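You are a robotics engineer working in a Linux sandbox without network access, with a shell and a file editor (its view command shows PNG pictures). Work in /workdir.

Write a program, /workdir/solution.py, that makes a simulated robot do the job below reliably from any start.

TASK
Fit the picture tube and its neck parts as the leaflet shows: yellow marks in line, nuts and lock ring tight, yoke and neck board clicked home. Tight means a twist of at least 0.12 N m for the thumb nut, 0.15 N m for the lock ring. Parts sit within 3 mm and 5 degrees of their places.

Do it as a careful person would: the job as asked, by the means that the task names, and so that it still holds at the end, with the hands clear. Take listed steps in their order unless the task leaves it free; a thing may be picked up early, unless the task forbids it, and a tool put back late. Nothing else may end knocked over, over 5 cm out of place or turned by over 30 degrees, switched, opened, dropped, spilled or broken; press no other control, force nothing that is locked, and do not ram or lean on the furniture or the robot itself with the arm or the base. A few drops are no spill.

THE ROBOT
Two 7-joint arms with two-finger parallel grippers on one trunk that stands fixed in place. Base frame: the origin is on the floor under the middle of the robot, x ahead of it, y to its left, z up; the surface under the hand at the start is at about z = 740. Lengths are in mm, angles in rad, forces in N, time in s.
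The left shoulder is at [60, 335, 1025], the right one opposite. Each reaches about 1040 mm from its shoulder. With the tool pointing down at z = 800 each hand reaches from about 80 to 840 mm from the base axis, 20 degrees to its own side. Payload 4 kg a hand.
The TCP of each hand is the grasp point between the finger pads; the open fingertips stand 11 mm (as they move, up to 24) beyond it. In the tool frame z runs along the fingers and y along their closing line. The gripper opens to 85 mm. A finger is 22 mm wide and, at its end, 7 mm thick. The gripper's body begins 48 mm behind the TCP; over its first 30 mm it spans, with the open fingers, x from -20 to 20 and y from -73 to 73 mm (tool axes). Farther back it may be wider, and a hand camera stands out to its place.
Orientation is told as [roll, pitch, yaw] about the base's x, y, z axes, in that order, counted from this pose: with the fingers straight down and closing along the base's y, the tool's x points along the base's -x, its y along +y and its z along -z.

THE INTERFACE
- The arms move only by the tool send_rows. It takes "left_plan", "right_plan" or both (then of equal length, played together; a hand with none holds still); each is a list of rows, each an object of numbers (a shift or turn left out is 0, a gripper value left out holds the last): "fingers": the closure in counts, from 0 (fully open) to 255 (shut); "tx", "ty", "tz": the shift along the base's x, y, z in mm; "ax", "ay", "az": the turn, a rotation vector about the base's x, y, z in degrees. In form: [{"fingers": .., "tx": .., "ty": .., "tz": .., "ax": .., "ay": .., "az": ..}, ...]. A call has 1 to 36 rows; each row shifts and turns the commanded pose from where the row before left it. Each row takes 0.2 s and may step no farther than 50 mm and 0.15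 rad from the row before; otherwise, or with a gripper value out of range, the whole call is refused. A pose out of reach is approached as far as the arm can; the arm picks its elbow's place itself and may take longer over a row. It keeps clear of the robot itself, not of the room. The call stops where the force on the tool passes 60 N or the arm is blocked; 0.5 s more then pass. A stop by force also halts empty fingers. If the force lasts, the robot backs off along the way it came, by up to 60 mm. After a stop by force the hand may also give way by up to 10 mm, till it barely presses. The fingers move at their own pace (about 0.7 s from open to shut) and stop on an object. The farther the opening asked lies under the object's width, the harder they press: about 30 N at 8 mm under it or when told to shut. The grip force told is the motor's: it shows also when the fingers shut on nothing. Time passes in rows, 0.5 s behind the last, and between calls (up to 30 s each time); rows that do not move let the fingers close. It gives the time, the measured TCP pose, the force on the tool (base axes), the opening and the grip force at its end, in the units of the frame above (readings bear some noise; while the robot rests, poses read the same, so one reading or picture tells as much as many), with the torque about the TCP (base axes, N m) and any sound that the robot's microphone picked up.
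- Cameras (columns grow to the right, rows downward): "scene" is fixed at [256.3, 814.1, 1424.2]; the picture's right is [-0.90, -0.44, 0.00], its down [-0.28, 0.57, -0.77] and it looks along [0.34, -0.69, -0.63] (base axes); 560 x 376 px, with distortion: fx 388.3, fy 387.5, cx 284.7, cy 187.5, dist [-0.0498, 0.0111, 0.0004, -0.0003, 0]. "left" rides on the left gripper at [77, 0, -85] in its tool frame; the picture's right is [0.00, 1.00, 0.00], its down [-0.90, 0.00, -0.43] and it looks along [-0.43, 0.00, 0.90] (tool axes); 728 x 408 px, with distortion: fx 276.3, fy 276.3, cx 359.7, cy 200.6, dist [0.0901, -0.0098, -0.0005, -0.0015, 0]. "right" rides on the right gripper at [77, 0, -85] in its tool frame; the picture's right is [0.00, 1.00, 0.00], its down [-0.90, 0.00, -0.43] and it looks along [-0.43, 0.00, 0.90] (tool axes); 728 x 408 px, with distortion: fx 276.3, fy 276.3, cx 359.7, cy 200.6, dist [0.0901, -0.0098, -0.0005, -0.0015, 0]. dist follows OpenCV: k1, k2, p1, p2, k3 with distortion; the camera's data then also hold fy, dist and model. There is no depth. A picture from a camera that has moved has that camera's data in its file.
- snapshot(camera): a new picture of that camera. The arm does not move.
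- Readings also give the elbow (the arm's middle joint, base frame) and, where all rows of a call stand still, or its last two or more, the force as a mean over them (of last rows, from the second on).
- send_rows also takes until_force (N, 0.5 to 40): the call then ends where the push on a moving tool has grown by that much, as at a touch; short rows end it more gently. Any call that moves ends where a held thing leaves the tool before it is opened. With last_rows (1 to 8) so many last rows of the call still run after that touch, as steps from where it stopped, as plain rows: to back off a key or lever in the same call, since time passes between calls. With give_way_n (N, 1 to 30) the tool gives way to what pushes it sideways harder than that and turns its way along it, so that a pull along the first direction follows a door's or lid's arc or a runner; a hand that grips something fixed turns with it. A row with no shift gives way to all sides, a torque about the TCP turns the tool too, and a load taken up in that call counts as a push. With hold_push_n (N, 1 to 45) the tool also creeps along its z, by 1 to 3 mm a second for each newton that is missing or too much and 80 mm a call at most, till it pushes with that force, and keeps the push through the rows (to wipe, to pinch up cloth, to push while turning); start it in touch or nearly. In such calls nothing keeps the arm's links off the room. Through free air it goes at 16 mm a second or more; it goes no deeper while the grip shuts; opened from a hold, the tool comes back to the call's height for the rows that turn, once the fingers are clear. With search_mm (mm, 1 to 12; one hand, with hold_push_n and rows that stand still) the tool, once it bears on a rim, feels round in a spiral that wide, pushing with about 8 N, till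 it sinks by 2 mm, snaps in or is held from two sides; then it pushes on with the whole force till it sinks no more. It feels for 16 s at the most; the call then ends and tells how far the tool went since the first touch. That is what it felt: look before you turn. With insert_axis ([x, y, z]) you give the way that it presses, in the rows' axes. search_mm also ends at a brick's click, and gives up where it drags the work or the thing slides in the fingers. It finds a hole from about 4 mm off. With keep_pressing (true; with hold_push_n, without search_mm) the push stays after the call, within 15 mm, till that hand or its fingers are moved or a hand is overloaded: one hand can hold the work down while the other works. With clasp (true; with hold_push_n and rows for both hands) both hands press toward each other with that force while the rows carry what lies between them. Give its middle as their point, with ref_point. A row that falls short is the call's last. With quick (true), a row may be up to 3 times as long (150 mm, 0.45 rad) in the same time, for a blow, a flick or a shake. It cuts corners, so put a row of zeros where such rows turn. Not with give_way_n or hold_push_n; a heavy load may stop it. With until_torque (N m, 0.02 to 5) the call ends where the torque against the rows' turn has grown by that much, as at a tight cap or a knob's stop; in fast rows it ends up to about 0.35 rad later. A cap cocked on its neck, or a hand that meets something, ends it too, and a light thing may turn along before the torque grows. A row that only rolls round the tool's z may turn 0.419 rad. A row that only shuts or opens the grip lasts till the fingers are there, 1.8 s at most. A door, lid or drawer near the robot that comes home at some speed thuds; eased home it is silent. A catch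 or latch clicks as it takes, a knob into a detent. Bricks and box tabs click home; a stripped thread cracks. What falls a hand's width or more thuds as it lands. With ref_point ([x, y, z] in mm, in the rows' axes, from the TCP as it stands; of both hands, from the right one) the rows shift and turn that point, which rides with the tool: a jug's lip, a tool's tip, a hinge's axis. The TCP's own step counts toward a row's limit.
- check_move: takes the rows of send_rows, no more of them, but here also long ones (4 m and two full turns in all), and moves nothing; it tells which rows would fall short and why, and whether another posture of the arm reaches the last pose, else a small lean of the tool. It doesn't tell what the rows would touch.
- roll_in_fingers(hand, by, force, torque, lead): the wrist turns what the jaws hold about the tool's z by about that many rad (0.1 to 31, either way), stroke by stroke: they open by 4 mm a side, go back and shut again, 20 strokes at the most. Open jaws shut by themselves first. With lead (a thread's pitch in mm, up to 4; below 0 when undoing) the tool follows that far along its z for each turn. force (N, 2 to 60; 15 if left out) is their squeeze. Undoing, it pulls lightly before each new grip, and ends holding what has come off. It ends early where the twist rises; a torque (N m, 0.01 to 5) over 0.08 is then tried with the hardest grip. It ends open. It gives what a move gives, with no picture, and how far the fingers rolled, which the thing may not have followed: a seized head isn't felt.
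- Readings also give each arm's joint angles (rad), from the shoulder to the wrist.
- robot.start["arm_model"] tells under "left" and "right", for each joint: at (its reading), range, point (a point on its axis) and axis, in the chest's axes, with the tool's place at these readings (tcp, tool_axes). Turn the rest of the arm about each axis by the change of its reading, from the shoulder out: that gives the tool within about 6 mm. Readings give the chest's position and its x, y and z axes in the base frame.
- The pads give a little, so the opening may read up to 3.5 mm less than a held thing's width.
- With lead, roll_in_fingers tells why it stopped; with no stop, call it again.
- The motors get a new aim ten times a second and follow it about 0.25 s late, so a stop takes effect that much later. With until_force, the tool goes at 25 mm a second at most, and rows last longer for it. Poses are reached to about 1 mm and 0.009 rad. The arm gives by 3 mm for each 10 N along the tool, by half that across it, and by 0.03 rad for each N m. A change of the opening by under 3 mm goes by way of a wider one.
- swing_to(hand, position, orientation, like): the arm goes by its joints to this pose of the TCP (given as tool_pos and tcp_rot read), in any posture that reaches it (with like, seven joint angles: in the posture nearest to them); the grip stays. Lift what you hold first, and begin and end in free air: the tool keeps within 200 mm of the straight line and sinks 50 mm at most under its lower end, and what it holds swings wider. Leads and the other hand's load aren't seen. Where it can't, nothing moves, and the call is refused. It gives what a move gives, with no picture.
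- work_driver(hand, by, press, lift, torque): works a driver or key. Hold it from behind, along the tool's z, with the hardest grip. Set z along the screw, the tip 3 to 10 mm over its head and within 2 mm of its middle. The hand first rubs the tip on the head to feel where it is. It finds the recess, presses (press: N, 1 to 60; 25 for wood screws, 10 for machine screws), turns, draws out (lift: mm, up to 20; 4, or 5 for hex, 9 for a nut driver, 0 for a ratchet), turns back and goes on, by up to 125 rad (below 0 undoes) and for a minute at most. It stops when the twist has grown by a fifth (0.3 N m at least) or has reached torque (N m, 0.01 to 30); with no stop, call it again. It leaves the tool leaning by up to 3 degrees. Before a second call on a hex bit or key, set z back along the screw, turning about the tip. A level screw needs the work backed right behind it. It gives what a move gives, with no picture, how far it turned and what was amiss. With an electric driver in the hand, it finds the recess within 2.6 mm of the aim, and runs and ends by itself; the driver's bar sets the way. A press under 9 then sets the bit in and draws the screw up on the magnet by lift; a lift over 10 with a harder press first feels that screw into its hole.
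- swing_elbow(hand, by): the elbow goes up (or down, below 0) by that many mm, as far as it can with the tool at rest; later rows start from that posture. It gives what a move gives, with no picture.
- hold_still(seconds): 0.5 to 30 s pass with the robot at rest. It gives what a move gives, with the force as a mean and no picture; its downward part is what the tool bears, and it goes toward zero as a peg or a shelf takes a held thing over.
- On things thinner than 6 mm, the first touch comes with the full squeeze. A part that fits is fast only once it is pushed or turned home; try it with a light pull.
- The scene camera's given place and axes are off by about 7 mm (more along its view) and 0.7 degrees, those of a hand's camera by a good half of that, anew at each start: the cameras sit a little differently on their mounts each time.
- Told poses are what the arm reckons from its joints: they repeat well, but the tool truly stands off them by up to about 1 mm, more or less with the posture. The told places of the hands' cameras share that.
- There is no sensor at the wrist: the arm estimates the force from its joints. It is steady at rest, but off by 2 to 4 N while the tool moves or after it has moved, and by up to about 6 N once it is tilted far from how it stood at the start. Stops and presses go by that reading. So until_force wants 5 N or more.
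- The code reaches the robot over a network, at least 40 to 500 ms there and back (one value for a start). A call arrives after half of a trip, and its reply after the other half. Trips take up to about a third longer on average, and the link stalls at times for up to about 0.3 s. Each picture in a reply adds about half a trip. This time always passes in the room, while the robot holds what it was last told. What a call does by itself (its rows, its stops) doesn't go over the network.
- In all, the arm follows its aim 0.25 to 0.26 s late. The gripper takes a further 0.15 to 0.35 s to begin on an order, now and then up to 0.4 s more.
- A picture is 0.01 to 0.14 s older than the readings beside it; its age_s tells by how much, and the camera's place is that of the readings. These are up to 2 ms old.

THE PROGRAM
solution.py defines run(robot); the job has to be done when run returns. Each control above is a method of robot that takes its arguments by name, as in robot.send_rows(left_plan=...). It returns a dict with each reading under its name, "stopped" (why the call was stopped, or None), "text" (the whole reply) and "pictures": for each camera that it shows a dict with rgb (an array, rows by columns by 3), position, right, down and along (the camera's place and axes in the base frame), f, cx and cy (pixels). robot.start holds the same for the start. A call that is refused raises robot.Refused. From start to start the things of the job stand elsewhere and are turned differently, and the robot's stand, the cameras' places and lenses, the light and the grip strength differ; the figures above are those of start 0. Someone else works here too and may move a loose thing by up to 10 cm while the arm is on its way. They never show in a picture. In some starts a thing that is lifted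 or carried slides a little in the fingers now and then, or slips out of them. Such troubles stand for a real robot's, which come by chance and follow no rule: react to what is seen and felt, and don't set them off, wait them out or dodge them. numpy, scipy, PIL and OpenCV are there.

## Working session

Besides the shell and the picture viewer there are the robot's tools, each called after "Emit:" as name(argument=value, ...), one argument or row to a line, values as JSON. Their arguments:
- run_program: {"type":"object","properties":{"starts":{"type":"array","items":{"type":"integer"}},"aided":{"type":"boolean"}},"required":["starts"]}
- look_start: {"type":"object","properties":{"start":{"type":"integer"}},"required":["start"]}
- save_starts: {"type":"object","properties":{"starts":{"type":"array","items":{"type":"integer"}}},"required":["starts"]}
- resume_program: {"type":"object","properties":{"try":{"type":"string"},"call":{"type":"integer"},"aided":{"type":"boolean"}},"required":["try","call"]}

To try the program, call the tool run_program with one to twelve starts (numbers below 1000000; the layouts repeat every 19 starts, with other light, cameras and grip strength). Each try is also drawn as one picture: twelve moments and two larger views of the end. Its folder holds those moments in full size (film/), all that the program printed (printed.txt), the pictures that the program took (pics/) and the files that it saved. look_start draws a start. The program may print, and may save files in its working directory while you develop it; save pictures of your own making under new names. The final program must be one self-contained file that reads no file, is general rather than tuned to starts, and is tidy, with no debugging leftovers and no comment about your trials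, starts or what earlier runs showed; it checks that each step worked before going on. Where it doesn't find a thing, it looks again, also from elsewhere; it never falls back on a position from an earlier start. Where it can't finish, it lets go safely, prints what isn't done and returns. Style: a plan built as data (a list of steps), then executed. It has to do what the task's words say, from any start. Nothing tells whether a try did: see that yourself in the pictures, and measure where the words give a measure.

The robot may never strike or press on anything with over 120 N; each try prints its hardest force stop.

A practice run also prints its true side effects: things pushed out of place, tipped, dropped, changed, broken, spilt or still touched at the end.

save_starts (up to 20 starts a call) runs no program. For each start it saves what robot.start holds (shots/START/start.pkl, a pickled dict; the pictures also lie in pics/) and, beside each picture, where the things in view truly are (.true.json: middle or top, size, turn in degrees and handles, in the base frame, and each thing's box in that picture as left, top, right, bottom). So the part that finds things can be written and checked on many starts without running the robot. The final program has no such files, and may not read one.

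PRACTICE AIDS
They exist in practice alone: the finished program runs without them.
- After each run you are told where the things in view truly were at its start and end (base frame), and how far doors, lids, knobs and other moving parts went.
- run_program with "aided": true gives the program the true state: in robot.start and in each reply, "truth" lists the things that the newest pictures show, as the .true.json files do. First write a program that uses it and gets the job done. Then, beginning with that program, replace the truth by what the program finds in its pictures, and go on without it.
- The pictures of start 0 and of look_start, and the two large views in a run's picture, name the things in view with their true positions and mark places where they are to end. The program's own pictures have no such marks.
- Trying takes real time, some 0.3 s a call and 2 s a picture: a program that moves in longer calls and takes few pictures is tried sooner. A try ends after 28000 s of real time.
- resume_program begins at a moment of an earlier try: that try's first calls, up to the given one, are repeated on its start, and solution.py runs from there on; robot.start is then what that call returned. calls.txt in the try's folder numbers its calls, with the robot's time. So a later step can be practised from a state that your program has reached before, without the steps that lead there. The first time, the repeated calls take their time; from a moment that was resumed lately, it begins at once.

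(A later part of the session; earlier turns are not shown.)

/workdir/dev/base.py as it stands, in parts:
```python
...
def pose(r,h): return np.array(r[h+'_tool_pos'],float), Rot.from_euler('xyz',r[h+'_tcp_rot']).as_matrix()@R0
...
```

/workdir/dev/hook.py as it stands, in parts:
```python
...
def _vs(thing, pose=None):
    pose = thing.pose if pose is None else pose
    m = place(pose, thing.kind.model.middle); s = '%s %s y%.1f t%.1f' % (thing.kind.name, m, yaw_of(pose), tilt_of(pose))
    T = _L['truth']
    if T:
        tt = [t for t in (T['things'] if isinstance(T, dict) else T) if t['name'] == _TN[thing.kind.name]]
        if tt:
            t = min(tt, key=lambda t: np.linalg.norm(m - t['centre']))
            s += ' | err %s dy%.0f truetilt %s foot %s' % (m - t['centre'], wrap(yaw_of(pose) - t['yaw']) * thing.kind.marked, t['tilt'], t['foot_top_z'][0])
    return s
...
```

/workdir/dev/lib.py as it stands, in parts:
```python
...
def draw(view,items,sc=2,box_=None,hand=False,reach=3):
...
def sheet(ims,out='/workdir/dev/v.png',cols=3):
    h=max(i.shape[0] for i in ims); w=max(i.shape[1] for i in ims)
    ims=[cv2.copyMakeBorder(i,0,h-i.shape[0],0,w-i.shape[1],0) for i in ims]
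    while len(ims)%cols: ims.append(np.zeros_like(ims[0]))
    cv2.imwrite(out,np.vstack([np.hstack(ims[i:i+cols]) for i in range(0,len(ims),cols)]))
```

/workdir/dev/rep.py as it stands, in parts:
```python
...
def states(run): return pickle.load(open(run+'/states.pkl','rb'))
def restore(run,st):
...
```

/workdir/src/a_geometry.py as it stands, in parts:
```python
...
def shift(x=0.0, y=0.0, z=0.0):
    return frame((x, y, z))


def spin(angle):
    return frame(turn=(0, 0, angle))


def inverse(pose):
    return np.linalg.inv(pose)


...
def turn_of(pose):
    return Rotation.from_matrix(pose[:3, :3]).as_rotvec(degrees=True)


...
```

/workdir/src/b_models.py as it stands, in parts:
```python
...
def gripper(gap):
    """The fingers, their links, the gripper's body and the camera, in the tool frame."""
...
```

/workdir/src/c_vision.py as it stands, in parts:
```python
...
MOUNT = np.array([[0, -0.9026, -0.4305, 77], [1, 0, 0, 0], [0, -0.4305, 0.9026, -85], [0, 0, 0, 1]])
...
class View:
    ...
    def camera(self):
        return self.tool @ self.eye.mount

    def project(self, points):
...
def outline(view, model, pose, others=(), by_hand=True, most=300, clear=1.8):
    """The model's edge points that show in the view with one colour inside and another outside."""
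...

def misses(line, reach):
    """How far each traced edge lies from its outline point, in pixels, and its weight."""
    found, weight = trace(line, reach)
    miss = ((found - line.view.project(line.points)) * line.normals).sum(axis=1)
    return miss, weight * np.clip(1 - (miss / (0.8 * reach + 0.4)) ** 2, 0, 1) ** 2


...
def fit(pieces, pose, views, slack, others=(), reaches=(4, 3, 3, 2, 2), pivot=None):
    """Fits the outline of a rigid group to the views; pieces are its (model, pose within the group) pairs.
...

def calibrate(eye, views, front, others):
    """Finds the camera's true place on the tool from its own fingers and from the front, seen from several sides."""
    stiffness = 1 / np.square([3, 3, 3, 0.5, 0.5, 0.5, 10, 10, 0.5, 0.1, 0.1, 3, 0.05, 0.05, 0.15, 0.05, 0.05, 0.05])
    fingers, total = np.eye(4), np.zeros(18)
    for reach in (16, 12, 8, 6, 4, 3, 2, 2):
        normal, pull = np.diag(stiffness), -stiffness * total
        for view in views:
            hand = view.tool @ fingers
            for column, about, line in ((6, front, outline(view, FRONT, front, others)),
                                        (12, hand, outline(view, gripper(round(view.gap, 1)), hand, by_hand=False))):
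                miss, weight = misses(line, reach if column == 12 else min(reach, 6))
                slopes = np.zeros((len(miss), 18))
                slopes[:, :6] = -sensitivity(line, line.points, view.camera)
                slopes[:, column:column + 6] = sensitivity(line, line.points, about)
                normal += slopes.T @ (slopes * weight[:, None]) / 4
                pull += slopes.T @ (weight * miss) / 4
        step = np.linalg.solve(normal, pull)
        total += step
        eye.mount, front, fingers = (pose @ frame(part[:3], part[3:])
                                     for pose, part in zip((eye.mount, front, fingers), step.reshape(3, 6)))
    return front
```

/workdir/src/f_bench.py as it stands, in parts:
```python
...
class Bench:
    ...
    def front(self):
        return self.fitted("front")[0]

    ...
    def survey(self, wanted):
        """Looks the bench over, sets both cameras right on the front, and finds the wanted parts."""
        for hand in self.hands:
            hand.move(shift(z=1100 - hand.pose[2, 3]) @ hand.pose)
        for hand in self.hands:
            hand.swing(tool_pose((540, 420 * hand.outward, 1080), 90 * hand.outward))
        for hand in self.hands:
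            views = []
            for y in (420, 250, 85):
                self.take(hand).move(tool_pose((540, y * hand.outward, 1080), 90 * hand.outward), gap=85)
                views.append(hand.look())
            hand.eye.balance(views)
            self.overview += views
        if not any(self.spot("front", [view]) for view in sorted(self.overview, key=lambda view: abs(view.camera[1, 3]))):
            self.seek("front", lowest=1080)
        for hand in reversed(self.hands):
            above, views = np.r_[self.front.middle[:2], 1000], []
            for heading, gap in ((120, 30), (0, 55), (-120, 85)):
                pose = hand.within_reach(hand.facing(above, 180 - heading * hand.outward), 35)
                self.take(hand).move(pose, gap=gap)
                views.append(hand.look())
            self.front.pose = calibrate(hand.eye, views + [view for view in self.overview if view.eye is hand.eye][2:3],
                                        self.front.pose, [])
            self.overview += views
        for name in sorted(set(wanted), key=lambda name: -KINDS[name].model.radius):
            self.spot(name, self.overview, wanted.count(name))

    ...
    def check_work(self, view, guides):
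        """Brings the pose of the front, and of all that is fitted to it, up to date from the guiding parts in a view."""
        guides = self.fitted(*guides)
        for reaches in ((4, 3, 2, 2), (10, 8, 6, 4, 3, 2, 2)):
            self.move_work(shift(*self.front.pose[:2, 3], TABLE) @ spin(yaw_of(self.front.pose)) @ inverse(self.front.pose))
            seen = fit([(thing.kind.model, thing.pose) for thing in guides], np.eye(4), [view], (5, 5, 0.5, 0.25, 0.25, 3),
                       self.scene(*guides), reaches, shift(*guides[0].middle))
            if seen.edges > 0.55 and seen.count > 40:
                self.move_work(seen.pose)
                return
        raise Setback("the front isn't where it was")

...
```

Emit:
resume_program(
  try="runs/017_start13",
  call=92,
  aided=true,
)

```text
start 13: the program ran to its end; ended at 322 s after 68 calls; force stops 0; side effects: none; picture: runs/018_start13/film.png
truly, at the start (base frame, mm): television front middle [600.0, 110.0, 760.0], turned -90.0 degrees; picture tube middle [609.0, 451.0, 846.0], turned -153.0 degrees; purple magnet ring middle [491.0, -106.0, 758.0], turned 80.0 degrees; purple magnet ring middle [549.0, -204.0, 758.0], turned -100.0 degrees; white magnet ring middle [430.0, -106.0, 758.0], turned 92.0 degrees; white magnet ring middle [490.0, -204.0, 758.0], turned -88.0 degrees; green magnet ring middle [431.0, -204.0, 758.0], turned -76.0 degrees; green magnet ring middle [549.0, -106.0, 758.0], turned 104.0 degrees; thumb nut middle [457.0, 326.0, 757.0], turned 144.0 degrees; thumb nut middle [707.0, 265.0, 749.0], turned 14.0 degrees; thumb nut middle [382.0, 185.0, 749.0], turned -23.0 degrees; thumb nut middle [448.0, 275.0, 749.0], turned -160.0 degrees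; deflection yoke middle [767.0, 187.0, 777.0], turned 100.0 degrees; lock ring middle [569.0, -294.0, 746.0], turned 151.0 degrees; neck board middle [679.0, -56.0, 759.0], turned 0.0 degrees; ring board middle [560.0, -155.0, 749.0], turned -90.0 degrees
truly, at the end (base frame, mm): television front middle [599.0, 111.0, 760.0], turned -90.0 degrees; picture tube middle [600.0, 135.0, 839.0], turned -90.0 degrees; purple magnet ring middle [491.0, -106.0, 758.0], turned 80.0 degrees; purple magnet ring middle [549.0, -204.0, 758.0], turned -100.0 degrees; white magnet ring middle [430.0, -106.0, 758.0], turned 92.0 degrees; white magnet ring middle [490.0, -204.0, 758.0], turned -88.0 degrees; green magnet ring middle [431.0, -204.0, 758.0], turned -76.0 degrees; green magnet ring middle [549.0, -106.0, 758.0], turned 104.0 degrees; thumb nut middle [457.0, 326.0, 757.0], turned 144.0 degrees; thumb nut middle [707.0, 265.0, 749.0], turned 14.0 degrees; thumb nut middle [663.0, 56.0, 777.0], turned -56.0 degrees; thumb nut middle [448.0, 275.0, 749.0], turned -160.0 degrees; deflection yoke middle [767.0, 187.0, 777.0], turned 100.0 degrees; lock ring middle [569.0, -294.0, 746.0], turned 151.0 degrees; neck board middle [679.0, -56.0, 759.0], turned 0.0 degrees; ring board middle [560.0, -155.0, 749.0], turned -90.0 degrees
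```

```bash
cd /workdir; cat $(ls -d runs/* | tail -1)/log.txt; for s in 4 16 15; do echo == $s; grep -v '^   #' runs/017_start$s/log.txt | grep -v "choose\|^      \|  grasp\|  put" | tail -n +9 | sed 's/ cpu.*//; s/truetilt/tt/' | cut -c1-210 | tail -14; done
```

```text
shut yaw -74.2 Tz -0.14 Fz 2.0 gap 15.5 28.3 [(-18.0, 768.0)]  
still yaw -74.2 Tz -0.18 Fz 2.1 gap 15.5 28.7 [(-18.0, 768.0)]  
60 yaw -133.9 Tz -0.15 Fz 0.8 gap 15.5 28.8 [(-52.0, 768.0)]  
step yaw -138.0 Tz -0.03 Fz 1.1 gap 16.0 29.1 [(-52.0, 768.0)]  
step yaw -142.1 Tz -0.02 Fz 0.8 gap 16.0 28.9 [(-52.0, 768.0)]  
step yaw -146.1 Tz 0.02 Fz 1.5 gap 16.0 28.8 [(-52.0, 768.0)]  
step yaw -150.4 Tz 0.04 Fz 0.7 gap 15.5 29.1 [(-52.0, 768.0)]  
step yaw -154.1 Tz 0.01 Fz 0.9 gap 15.5 28.9 [(-52.0, 768.0)]  
step yaw -158.3 Tz -0.11 Fz 0.2 gap 15.1 29.1 [(-52.0, 768.0)]  
step yaw -162.1 Tz -0.31 Fz 1.3 gap 14.7 28.6 [(-52.0, 768.0)]  
step yaw -166.1 Tz -0.11 Fz 0.5 gap 14.7 28.8 [(-53.0, 768.0)]  
step yaw -170.0 Tz 0.09 Fz 0.5 gap 15.1 28.9 [(-53.0, 768.0)]  
step yaw -174.1 Tz 0.06 Fz 0.1 gap 15.5 28.8 [(-54.0, 768.0)]  
step yaw -178.0 Tz 0.08 Fz 0.1 gap 15.5 29.1 [(-54.0, 768.0)]  
step yaw 178.1 Tz 0.05 Fz 0.0 gap 16.0 28.4 [(-54.0, 768.0)]  
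step yaw 173.9 Tz -0.05 Fz 0.6 gap 16.0 28.9 [(-54.0, 768.0)]  
step yaw 170.0 Tz -0.02 Fz 0.7 gap 16.0 28.4 [(-55.0, 768.0)]  
step yaw 165.8 Tz -0.13 Fz 1.3 gap 16.0 28.4 [(-55.0, 768.0)]  
step yaw 161.7 Tz 0.02 Fz 1.6 gap 15.5 29.1 [(-55.0, 768.0)]  
step yaw 158.0 Tz -0.03 Fz 1.1 gap 15.5 28.2 [(-55.0, 768.0)]  
step yaw 153.6 Tz -0.16 Fz 1.7 gap 15.1 28.7 [(-54.0, 768.0)]  
step yaw 149.9 Tz -0.05 Fz 2.3 gap 14.7 28.4 [(-54.0, 768.0)]  
step yaw 145.9 Tz 0.13 Fz 2.6 gap 14.7 29.4 [(-55.0, 768.0)]  
step yaw 142.1 Tz 0.18 Fz 1.8 gap 15.1 28.6 [(-55.0, 768.0)]  
step yaw 137.9 Tz 0.08 Fz 1.4 gap 15.5 29.1 [(-55.0, 768.0)]  
step yaw 134.2 Tz -0.06 Fz 1.3 gap 15.5 29.0 [(-56.0, 768.0)]  
step yaw 129.8 Tz -0.06 Fz 1.1 gap 16.0 28.5 [(-56.0, 768.0)]  
step yaw 125.7 Tz -0.01 Fz 1.5 gap 16.0 28.5 [(-56.0, 768.0)]  
step yaw 121.7 Tz -0.05 Fz 0.7 gap 16.0 28.7 [(-56.0, 768.0)]  
step yaw 117.8 Tz -0.08 Fz 1.8 gap 16.0 29.4 [(-56.0, 768.0)]  
step yaw 114.0 Tz -0.14 Fz 1.4 gap 15.5 28.7 [(-56.0, 768.0)]  
step yaw 109.8 Tz -0.14 Fz 1.5 gap 15.5 28.5 [(-56.0, 768.0)]  
step yaw 106.0 Tz -0.15 Fz 1.7 gap 15.1 28.8 [(-56.0, 768.0)]  
open yaw 106.0 Tz -0.11 Fz 1.8 gap 25.2 0.1 [(-56.0, 768.0)]  
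== 4
   check_held @107 yoke [519.3  53.3 972.8] y-88.6 t0.5 | err [-0.7 -0.7 -1.2] dy-1 tt 0 foot 937.0 change [ 0.4 -0.7  0.2] [-0.1 -0.3  0. ] 0.90(c0.93 e0.94)
   check_work @107 tube [518.8  54.1 838.4] y-88.8 t0.1 | err [-0.2 -0.9 -0.6] dy0 tt 0 foot 746.0 change [ 0.1 -0.1  0. ] [-0.  0.  0.] e0.79 n159
   check_work @114 tube [518.8  54.  838.4] y-88.8 t0.1 | err [-0.2 -1.  -0.6] dy0 tt 0 foot 746.0 change [-0.1 -0.1 -0. ] [-0. -0. -0.] e0.82 n197
   check_seated @114 yoke [518.8  54.1 863. ] y-88.8 t0.1 | err [-0.2 -0.9 -0. ] dy-1 tt 0 foot 826.0 0.87(c0.89 e0.94) off [0.2 1.1]
STEP purple ring 1 fit_part #114 t287
   sight @116 purple ring [ 449.8 -312.6  758.9] y-96.9 t0.0 | err [-1.2 -0.6  0.9] dy0 tt 0 foot 756.0 moved [1.2 0.1] 0.92(c0.93 e0.99) 0.93(c0.94 e0.97)
   sight @118 purple ring [ 449.7 -312.2  757.4] y-97.0 t0.0 | err [-1.3 -0.2 -0.6] dy-0 tt 0 foot 756.0 moved [1.6 0.1] 0.90(c0.96 e0.86) 0.89(c0.97 e0.85)
   check_held @124 purple ring [519.2  49.8 944. ] y-69.2 t0.4 | err [-0.8 -1.2 -1. ] dy-0 tt 0 foot 943.0 change [-0.5  0.3 -0.3] [-0.1  0.1 -0.1] 0.94(c0.97 e0.93)
   check_work @124 tube [519.   54.2 838.2] y-88.8 t0.1 | err [-0.  -0.8 -0.8] dy0 tt 0 foot 746.0 change [ 0.3  0.3 -0.2] [-0.   0.1  0. ] e0.85 n399
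   check_held @128 purple ring [520.8  50.  908.2] y-68.4 t0.2 | err [-0.2 -1.  -0.8] dy-0 tt 0 foot 907.0 change [ 0.  -0.   0.5] [0.2 0.1 0.4] 0.91(c0.96 e0.90)
   check_work @128 tube [518.8  54.4 838.5] y-88.8 t0.1 | err [-0.2 -0.6 -0.5] dy0 tt 0 foot 746.0 change [-0.1  0.1  0.2] [ 0. -0. -0.] e0.86 n349
   check_work @135 tube [518.7  54.3 838.3] y-88.8 t0.1 | err [-0.3 -0.7 -0.7] dy0 tt 0 foot 746.0 change [-0.1 -0.1 -0.2] [-0. -0.  0.] e0.77 n362
   check_seated @135 purple ring [520.3  50.2 864.2] y-68.8 t0.1 | err [-0.7 -0.8  0.2] dy-1 tt 0 foot 862.0 0.94(c0.96 e0.95) off [0.5 0.3]
STEP lock ring fit_part #135 t321
== 16
   check_work SETBACK the front isn't where it was @66  (np.float64(0.38414634146341464), 164)
   find_work
   check_held @70 nut [640.5 -85.9 801.2] y-119.2 t0.3 | err [ 0.5  4.1 -3.8] dy0 tt 2 foot 796.0 change [-0.4 -0.1 -0.5] [0.  0.3 0. ] 0.86(c0.94 e0.82)
   check_work SETBACK the front isn't where it was @70  (np.float64(0.35365853658536583), 164)
   find_work
   check_held @74 nut [640.9 -84.8 800.2] y-119.4 t0.4 | err [-0.1  4.2 -4.8] dy0 tt 2 foot 795.0 change [-0.1  0.6  0. ] [-0.1  0.1 -0. ] 0.87(c0.95 e0.83)
   check_work SETBACK the front isn't where it was @74  (np.float64(0.40372670807453415), 161)
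   find_work
   check_held @78 nut [639.6 -85.5 801.7] y-119.0 t0.2 | err [-0.4  4.5 -4.3] dy0 tt 2 foot 796.0 change [ 0.3 -0.1 -0.3] [-0.1  0.1  0. ] 0.86(c0.94 e0.84)
   check_work SETBACK the front isn't where it was @78  (np.float64(0.3515151515151515), 165)
   find_work
   check_held @82 nut [640.  -84.6 802.4] y-119.0 t0.5 | err [-0.   5.4 -4.6] dy0 tt 2 foot 798.0 change [-0.6  0.5 -0. ] [0.  0.2 0. ] 0.89(c0.95 e0.87)
   check_work SETBACK the front isn't where it was @82  (np.float64(0.37790697674418605), 172)
   set_down
== 15
   check_work @50 front [650.6  60.7 759.3] y-90.1 t0.1 | err [ 0.6  0.7 -0.7] dy-0 tt 0 foot 740.0 change [0.1 0.2 0.3] [0.1 0.1 0. ] e0.83 n261
   check_seated @50 tube [650.8  85.5 838. ] y-90.1 t0.1 | err [ 0.8 -0.5 -1. ] dy-0 tt 0 foot 746.0 0.81(c0.92 e0.75) off [0.7 0.4]
STEP nut 1 fit_part #50 t109
   sight @52 nut [511.  194.3 748.2] y-0.0 t0.0 | err [ 1.   0.3 -0.8] dy0 tt 0 foot 740.0 moved [0.3 0. ] 0.93(c0.94 e0.97) 0.93(c0.94 e0.98) 0.63(c0.84 e0.50) 0.81(c0.90 e0.80)
   sight @54 nut [511.  194.5 748.4] y-0.0 t0.0 | err [ 1.   0.5 -0.6] dy0 tt 0 foot 740.0 moved [0.3 0. ] 0.91(c0.92 e0.96) 0.90(c0.92 e0.94) 0.55(c0.85 e0.29) 0.71(c0.85 e0.66)
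   check_held @59 nut [714.9   6.3 809.3] y-75.0 t1.5 | err [ 0.9  0.3 -0.7] dy0 tt 1 foot 801.0 change [0.1 1.  0. ] [-0.3 -1.4 -0. ] 0.91(c0.94 e0.94)
   check_work @59 front [650.6  60.7 759.3] y-90.1 t0.2 | err [ 0.6  0.7 -0.7] dy-0 tt 0 foot 740.0 change [-0.1 -0.1 -0.1] [-0.2  0.1  0. ] e0.91 n184
   check_held @62 nut [715.    5.1 794.7] y-75.3 t0.3 | err [ 1.   0.1 -1.3] dy0 tt 1 foot 786.0 change [-0.2 -0.4  0.2] [-0.  -0.3  0. ] 0.95(c0.95 e1.00)
   check_work @62 front [650.6  60.6 759.4] y-90.2 t0.1 | err [ 0.6  0.6 -0.6] dy-0 tt 0 foot 740.0 change [ 0.  -0.1  0.1] [-0.  -0.1 -0.1] e0.95 n166
   check_work @69 front [650.4  60.5 759.2] y-90.1 t0.2 | err [ 0.4  0.5 -0.8] dy-0 tt 0 foot 740.0 change [-0.2 -0.  -0.2] [0.  0.1 0.1] e0.97 n166
   check_seated @69 nut [714.6   5.4 781.6] y-75.1 t0.2 | err [ 0.6  0.4 -0.4] dy0 tt 0 foot 773.0 0.95(c0.97 e0.96) off [0.3 0.5]
STEP nut 1 tighten #69 t144
```

```bash
cd /workdir; grep -v '^   #' runs/017_start16/log.txt | sed 's/ cpu.*//; s/truetilt/tt/' | cut -c1-220 | head -26; grep -h "dtype=float32" runs/017*/log.txt | sed 's/array//g; s/, dtype=float32//g'; cat > /tmp/q.py <<'E'
exec(open('/workdir/dev/rep.py').read())
run='/workdir/runs/017_start16'
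st=[s for s in states(run) if s['tag']=='step'][0]; job=restore(run,st)
ims=[]
for v in job.overview[6:]:
    ims.append(draw(v,[(FRONT,job.front.pose),(gripper(round(v.gap,1)),v.tool)],sc=0.9,box_=[0,0,728,408],hand=True))
sheet(ims,cols=3)
E
python3 /tmp/q.py
```

```text
   survey 
      front [ 570.5 -132.9  752.6] y-14.1 t0.1 | err [ 0.5  2.1 -7.4] dy-1 tt 0 foot 740.0
      tube [586.1  83.1 840.2] y-98.0 t10.7 | err [-0.9 -1.9 -2.8] dy-0 tt 11 foot 733.0
      yoke [ 679.3 -349.6  790.4] y-60.7 t0.0 | err [-5.7  5.4  5.4] dy14 tt 0 foot 748.0
      neck board [ 633.9 -452.4  757.7] y-51.3 t30.8 | err [-0.1  1.6 -1.3] dy-4 tt 28 foot 730.0
      purple ring [ 549.9 -401.7  758.9] y-100.1 t0.0 | err [0.9 2.3 0.9] dy-0 tt 0 foot 756.0
      lock ring [712.6 606.5 774.4] y46.9 t11.2 | err [ 276.6 1114.5   28.4] dy-0 tt 0 foot 740.0
      nut [ 401.9 -132.1  742.2] y0.0 t0.0 | err [-0.1 -1.1 -6.8] dy0 tt 0 foot 740.0
      [(array([148.5, 144.6, 142.2], dtype=float32), array([ 5.4, -0.5, -1.3]), array([ 0.5, -0.2,  1.7])), (array([149.1, 152.4, 151.6], dtype=float32), array([-4.4, -0.7,  1.8]), array([ 0.1,  0.1, -0.2]))]
STEP tube fit_part #30 t62
   choose right direct=True lean 0 heading 63>158 strain 0.17 0.00
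   sight @32 tube [587.   85.1 837.7] y-99.6 t11.8 | err [ 0.   0.1 -5.3] dy-2 tt 11 foot 733.0 moved [5.1 2.1] 0.53(c0.69 e0.54) 0.43(c0.69 e0.24) 0.60(c0.83 e0.45) 0.51(c0.69 e0.49)
   choose right direct=True lean 0 heading 62>158 strain 0.21 0.00
   sight @34 tube [587.6  85.  840.3] y-99.5 t12.1 | err [ 0.6 -0.  -2.7] dy-1 tt 11 foot 733.0 moved [3.1 1.3] 0.76(c0.93 e0.65) 0.45(c0.68 e0.34) 0.52(c0.70 e0.50) 0.44(c0.77 e0.16)
   grasp
   put
   check_held @42 tube [ 546.4 -125.2  869. ] y-14.8 t1.3 | err [  0.4   1.8 -10. ] dy-2 tt 4 foot 780.0 change [ 2.8  1.8 -7.2] [ 0.5 -1.5 -0.3] 0.49(c0.72 e0.38) 0.63(c0.89 e0.43)
   check_work @42 front [ 569.7 -133.8  756.6] y-14.1 t0.4 | err [-0.3  1.2 -3.4] dy-1 tt 0 foot 740.0 change [-0.8 -0.8  3.9] [ 0.1 -0.3  0. ] e0.92 n154
   check_held @45 tube [ 544.1 -127.2  855.7] y-13.8 t0.8 | err [  0.1   1.8 -10.3] dy-2 tt 3 foot 768.0 change [0.1 0.1 0.1] [-0.  -0.1 -0. ] 0.64(c0.88 e0.44) 0.68(c0.89 e0.52)
   check_work @45 front [ 569.7 -133.8  756.4] y-14.0 t0.5 | err [-0.3  1.2 -3.6] dy-1 tt 0 foot 740.0 change [ 0.  -0.1 -0.2] [-0.1 -0.1  0.1] e0.87 n167
   check_work @50 front [ 570.  -133.6  756.5] y-14.0 t0.4 | err [-0.   1.4 -3.5] dy-1 tt 0 foot 740.0 change [0.3 0.2 0.1] [-0.1  0.1  0. ] e0.74 n249
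   check_seated @50 tube [ 545.3 -127.3  834.9] y-14.0 t0.4 | err [ 0.3  1.7 -4.1] dy-2 tt 0 foot 746.0 0.75(c0.88 e0.72) off [1.2 0.6]
STEP nut 1 fit_part #50 t130
   choose right direct=True lean 0 heading 164>157 strain 0.34 0.00
   sight @52 nut [ 404.7 -131.1  758.4] y-0.0 t0.0 | err [ 2.7 -0.1  9.4] dy0 tt 0 foot 740.0 moved [16.5  0. ] 0.42(c0.61 e0.35) 0.66(c0.82 e0.61) 0.59(c0.77 e0.55) 0.60(c0.84 e0.44)
   choose right direct=True lean 0 heading 164>157 strain 0.22 0.00
      [(([129.1, 135.9, 135.8]), ([-3.4, -0.2, -4.8]), ([ 0. ,  0.4, -0.3])), (([161.4, 156.4, 151.5]), ([ 0.2, -4.6,  0.8]), ([ 0. ,  0.2, -0.2]))] cpu19.1
      [(([149.6, 149.9, 147.3]), ([ 1.3, -0.2,  3.6]), ([-0.1, -0. ,  0.1])), (([149.1, 147.6, 144.7]), ([-2.9,  2.4, 12.7]), ([-0.3, -0.4,  0.3]))] cpu12.9
      [(([180.6, 178.4, 161.5]), ([ 2.5, -0.5,  1.6]), ([ 0.1,  0. , -0.1])), (([178. , 176. , 170.9]), ([-2.2, -2.1,  1.9]), ([-0.4,  0.1,  0.4]))] cpu13.4
      [(([148.5, 144.6, 142.2]), ([ 5.4, -0.5, -1.3]), ([ 0.5, -0.2,  1.7])), (([149.1, 152.4, 151.6]), ([-4.4, -0.7,  1.8]), ([ 0.1,  0.1, -0.2]))] cpu32.1
      [(([167. , 169.7, 169.8]), ([-0.9,  1.6, -0.2]), ([-0. ,  0.2,  0.2])), (([142.4, 143.6, 142.9]), ([-1.4,  2.5, -3.3]), ([-0. ,  0.1,  0.4]))] cpu16.3
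      [(([137.5, 141.4, 135.4]), ([2.1, 0. , 0.2]), ([-0.3,  0.1,  0.3])), (([152.4, 147.5, 136.1]), ([ 2.9, -0.9, -0.9]), ([-0.3,  0. , -0.1]))] cpu16.7
      [(([155.6, 135. , 121.7]), ([ 3.5, -2.3,  8.9]), ([0.2, 0.1, 0.1])), (([141.2, 140.3, 138. ]), ([0.6, 0.2, 3.8]), ([ 0.4, -0.3, -0.2]))] cpu23.5
      [(([147. , 150.4, 149.4]), ([ 1.8, -3.1, -4.7]), ([-0.4, -0.1, -0. ])), (([152.6, 161.2, 163.4]), ([-4.4,  1. ,  3.4]), ([ 0.2,  0. , -0. ]))] cpu24.5
```

View /workdir/dev/v.png

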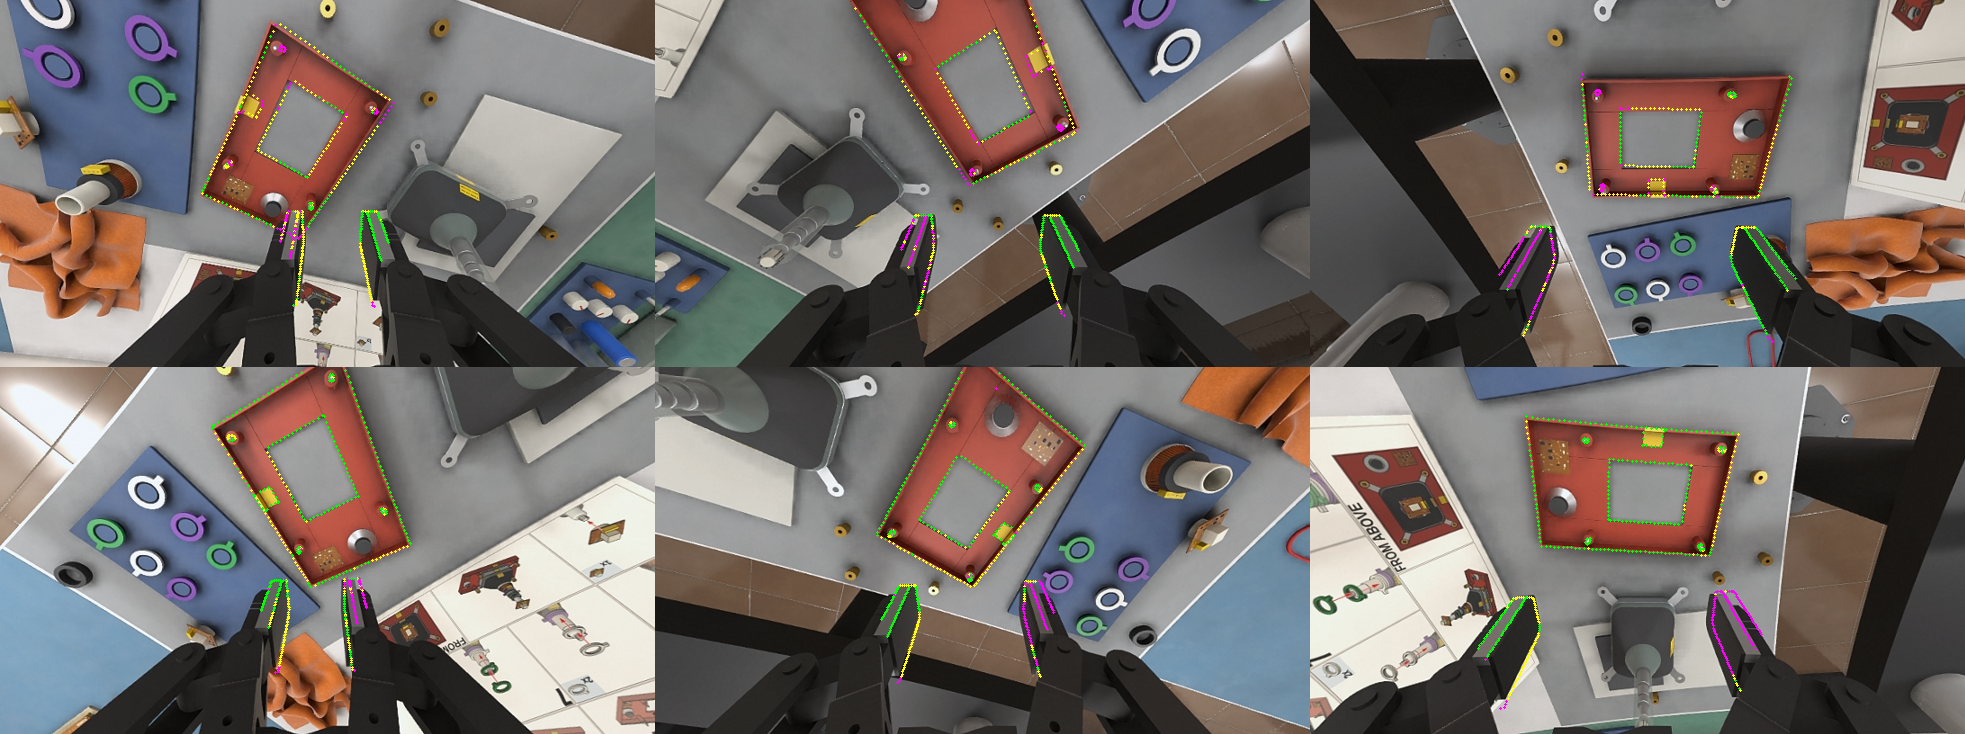

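```bash
cd /workdir && python3 - <<'E'
def sub(p,a,b):
    s=open(p).read(); assert a in s,(p,a); open(p,'w').write(s.replace(a,b))
sub('src/c_vision.py','''def calibrate(eye, views, front, others):
    """Finds the camera's true place on the tool from its own fingers and from the front, seen from several sides."""
''','''def find_fingers(eye, views):
    """Shifts the camera on its mount to where the outline of its own fingers lies on the clearest edges."""
    across = np.array(list(itertools.product(np.arange(-12, 12.1, 0.5), repeat=2)))
    depths = np.arange(-20, 21, 2)
    scores = np.zeros((len(depths), len(across)))
    for view in views:
        line = outline(view, gripper(round(view.gap, 1)), view.tool, by_hand=False, most=120)
        slope = np.dstack(np.gradient(np.log(10 + cv2.GaussianBlur(view.image.mean(axis=2), (0, 0), 1.2)))[::-1])
        for score, depth in zip(scores, depths):
            points = line.points - depth * view.camera[:3, 2]
            pixels = view.project(points)
            moves = np.array([view.project(points - axis) - pixels for axis in view.camera[:3, :2].T])
            there = cv2.remap(slope, (pixels + np.tensordot(across, moves, 1)).astype(np.float32), None, cv2.INTER_LINEAR)
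            score += np.tanh(abs((there * line.normals).sum(axis=2)) / 0.08).sum(axis=1)
    depth, place_across = np.unravel_index(scores.argmax(), scores.shape)
    eye.mount = eye.mount @ shift(*across[place_across], depths[depth])


def calibrate(eye, views, front):
    """Finds the camera's true place on the tool from its own fingers and from the front, seen from several sides."""
    find_fingers(eye, views)
    front = fit([(FRONT, np.eye(4))], front, views, (10, 10, 3, 0.01, 0.01, 3), reaches=(10, 8, 6, 4)).pose
''')
sub('src/c_vision.py','for reach in (16, 12, 8, 6, 4, 3, 2, 2):\n        normal, pull = np.diag(stiffness), -stiffness * total','for reach in (4, 3, 3, 2, 2, 2):\n        normal, pull = np.diag(stiffness), -stiffness * total')
sub('src/c_vision.py','outline(view, FRONT, front, others)),','outline(view, FRONT, front)),')
sub('src/c_vision.py','misses(line, reach if column == 12 else min(reach, 6))','misses(line, reach)')
sub('src/f_bench.py','''                                        self.front.pose, [])''','''                                        self.front.pose)''')
E
cat > dev/tc.py <<'E'
exec(open('/workdir/dev/rep.py').read())
def share(vs,item,**k):
    on=[]
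    for v in vs:
        m,w=misses(outline(v,*item(v),**k),2); on+=list((w>0)&(abs(m)<1.2))
    return np.mean(on)
def one(tag,eye,vs,front):
    old=eye.mount.copy(); eye.mount=MOUNT.copy(); t0=time.time()
    find_fingers(eye,vs); rough=(inverse(MOUNT)@eye.mount)[:3,3]; eye.mount=MOUNT.copy(); t1=time.time()
    f=calibrate(eye,vs,shift(4,-4)@front@spin(1)); d=inverse(MOUNT)@eye.mount
    print(tag,'old',(inverse(MOUNT)@old)[:3,3].round(1),'rough',rough,'new',d[:3,3].round(1),turn_of(d).round(1),'front',f[:3,3].round(1),'fing %.2f front %.2f'%(share(vs,lambda v:(gripper(round(v.gap,1)),v.tool),by_hand=False),share(vs,lambda v:(FRONT,f))),'%.1f %.1fs'%(t1-t0,time.time()-t1),flush=True)
for run in sorted(sum((glob.glob('/workdir/runs/'+g) for g in sys.argv[1].split(',')),[])):
    st=[s for s in states(run) if s['tag']=='step'][0]; job=restore(run,st)
    for h in job.hands:
        vs=[v for v in job.overview if v.eye is h.eye]; fr=job.front.pose.copy(); fr[2,3]=740
        one(run[14:]+h.side[0],h.eye,vs[3:]+vs[2:3],fr)
E
python3 dev/tc.py '017*'
```

```text
017_start1r old [-3.4 -0.2 -4.8] rough [-2.5 -0.5 -4. ] new [-3.4 -0.2 -4.6] [ 0.   0.4 -0.3] front [740.  12. 740.] fing 0.96 front 0.95 0.6 1.0s
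017_start1l old [ 0.2 -4.6  0.8] rough [ 0.5 -5.   2. ] new [ 0.1 -4.7  1.1] [ 0.1  0.2 -0.3] front [739.4  13.1 740.4] fing 0.95 front 0.92 0.4 1.0s
017_start13r old [ 1.3 -0.2  3.6] rough [ 1. -0.  4.] new [ 1.3 -0.2  3.9] [-0.1 -0.   0.1] front [599.2 135.3 739.7] fing 0.97 front 0.95 0.5 1.0s
017_start13l old [-2.9  2.4 12.7] rough [-4.   2.5 14. ] new [-3.1  2.1 13.7] [-0.2 -0.3  0.2] front [600.1 136.2 737.3] fing 0.95 front 0.91 0.4 1.1s
017_start15r old [ 2.5 -0.5  1.6] rough [ 2.5 -0.5  2. ] new [ 2.6 -0.4  1.5] [ 0.1  0.  -0.1] front [651.   84.2 741.2] fing 0.95 front 0.96 0.5 1.0s
017_start15l old [-2.2 -2.1  1.9] rough [-2.5 -1.5  2. ] new [-2.3 -2.2  2.2] [-0.3  0.1  0.4] front [650.9  85.3 737.9] fing 0.94 front 0.92 0.5 1.0s
017_start16r old [ 5.4 -0.5 -1.3] rough [ 5.5 -2.5 -6. ] new [ 5.9 -3.2 -6.3] [-0.2 -0.   0.3] front [ 546.3 -127.3  738.6] fing 0.97 front 0.86 0.4 1.1s
017_start16l old [-4.4 -0.7  1.8] rough [-5. -1. -2.] new [-5.5 -1.8 -1.9] [-0.4  0.2  0.2] front [ 546.3 -130.7  737.2] fing 0.94 front 0.86 0.5 1.0s
017_start3r old [-0.9  1.6 -0.2] rough [-0.5  1.5  0. ] new [-0.9  1.6 -0.3] [-0.   0.2  0.2] front [624.7 -11.9 738.9] fing 0.96 front 0.90 0.5 1.1s
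017_start3l old [-1.4  2.5 -3.3] rough [-1.5  3.  -4. ] new [-1.2  2.6 -3.8] [-0.1 -0.   0.4] front [625.9 -11.  739.2] fing 0.97 front 0.92 0.4 1.1s
017_start4r old [2.1 0.  0.2] rough [2.  0.5 0. ] new [ 2.1 -0.   0.5] [-0.3  0.1  0.4] front [519.3  53.7 738.5] fing 0.96 front 0.85 0.5 1.1s
017_start4l old [ 2.9 -0.9 -0.9] rough [ 3.  -0.5  0. ] new [ 2.9 -1.  -0.5] [-0.3  0.  -0.1] front [520.1  55.7 738.1] fing 0.95 front 0.84 0.4 1.0s
017_start7r old [ 3.5 -2.3  8.9] rough [ 3.5 -3.  10. ] new [ 3.5 -2.4  9. ] [0.2 0.1 0.1] front [499.9 -20.5 739.9] fing 0.95 front 0.86 0.4 1.0s
017_start7l old [0.6 0.2 3.8] rough [ 0.5 -0.5  4. ] new [0.6 0.2 3.9] [ 0.4 -0.3 -0.2] front [498.1 -21.  740. ] fing 0.97 front 0.90 0.4 1.0s
017_start9r old [ 1.8 -3.1 -4.7] rough [ 1.5 -2.5 -4. ] new [ 1.8 -3.2 -4.4] [-0.4 -0.1 -0. ] front [607.6  41.3 738.8] fing 0.97 front 0.91 0.4 1.0s
017_start9l old [-4.4  1.   3.4] rough [-4.5  0.5  4. ] new [-4.4  0.9  3.7] [ 0.2  0.  -0. ] front [608.1  41.3 739.7] fing 0.94 front 0.89 0.4 1.0s
```

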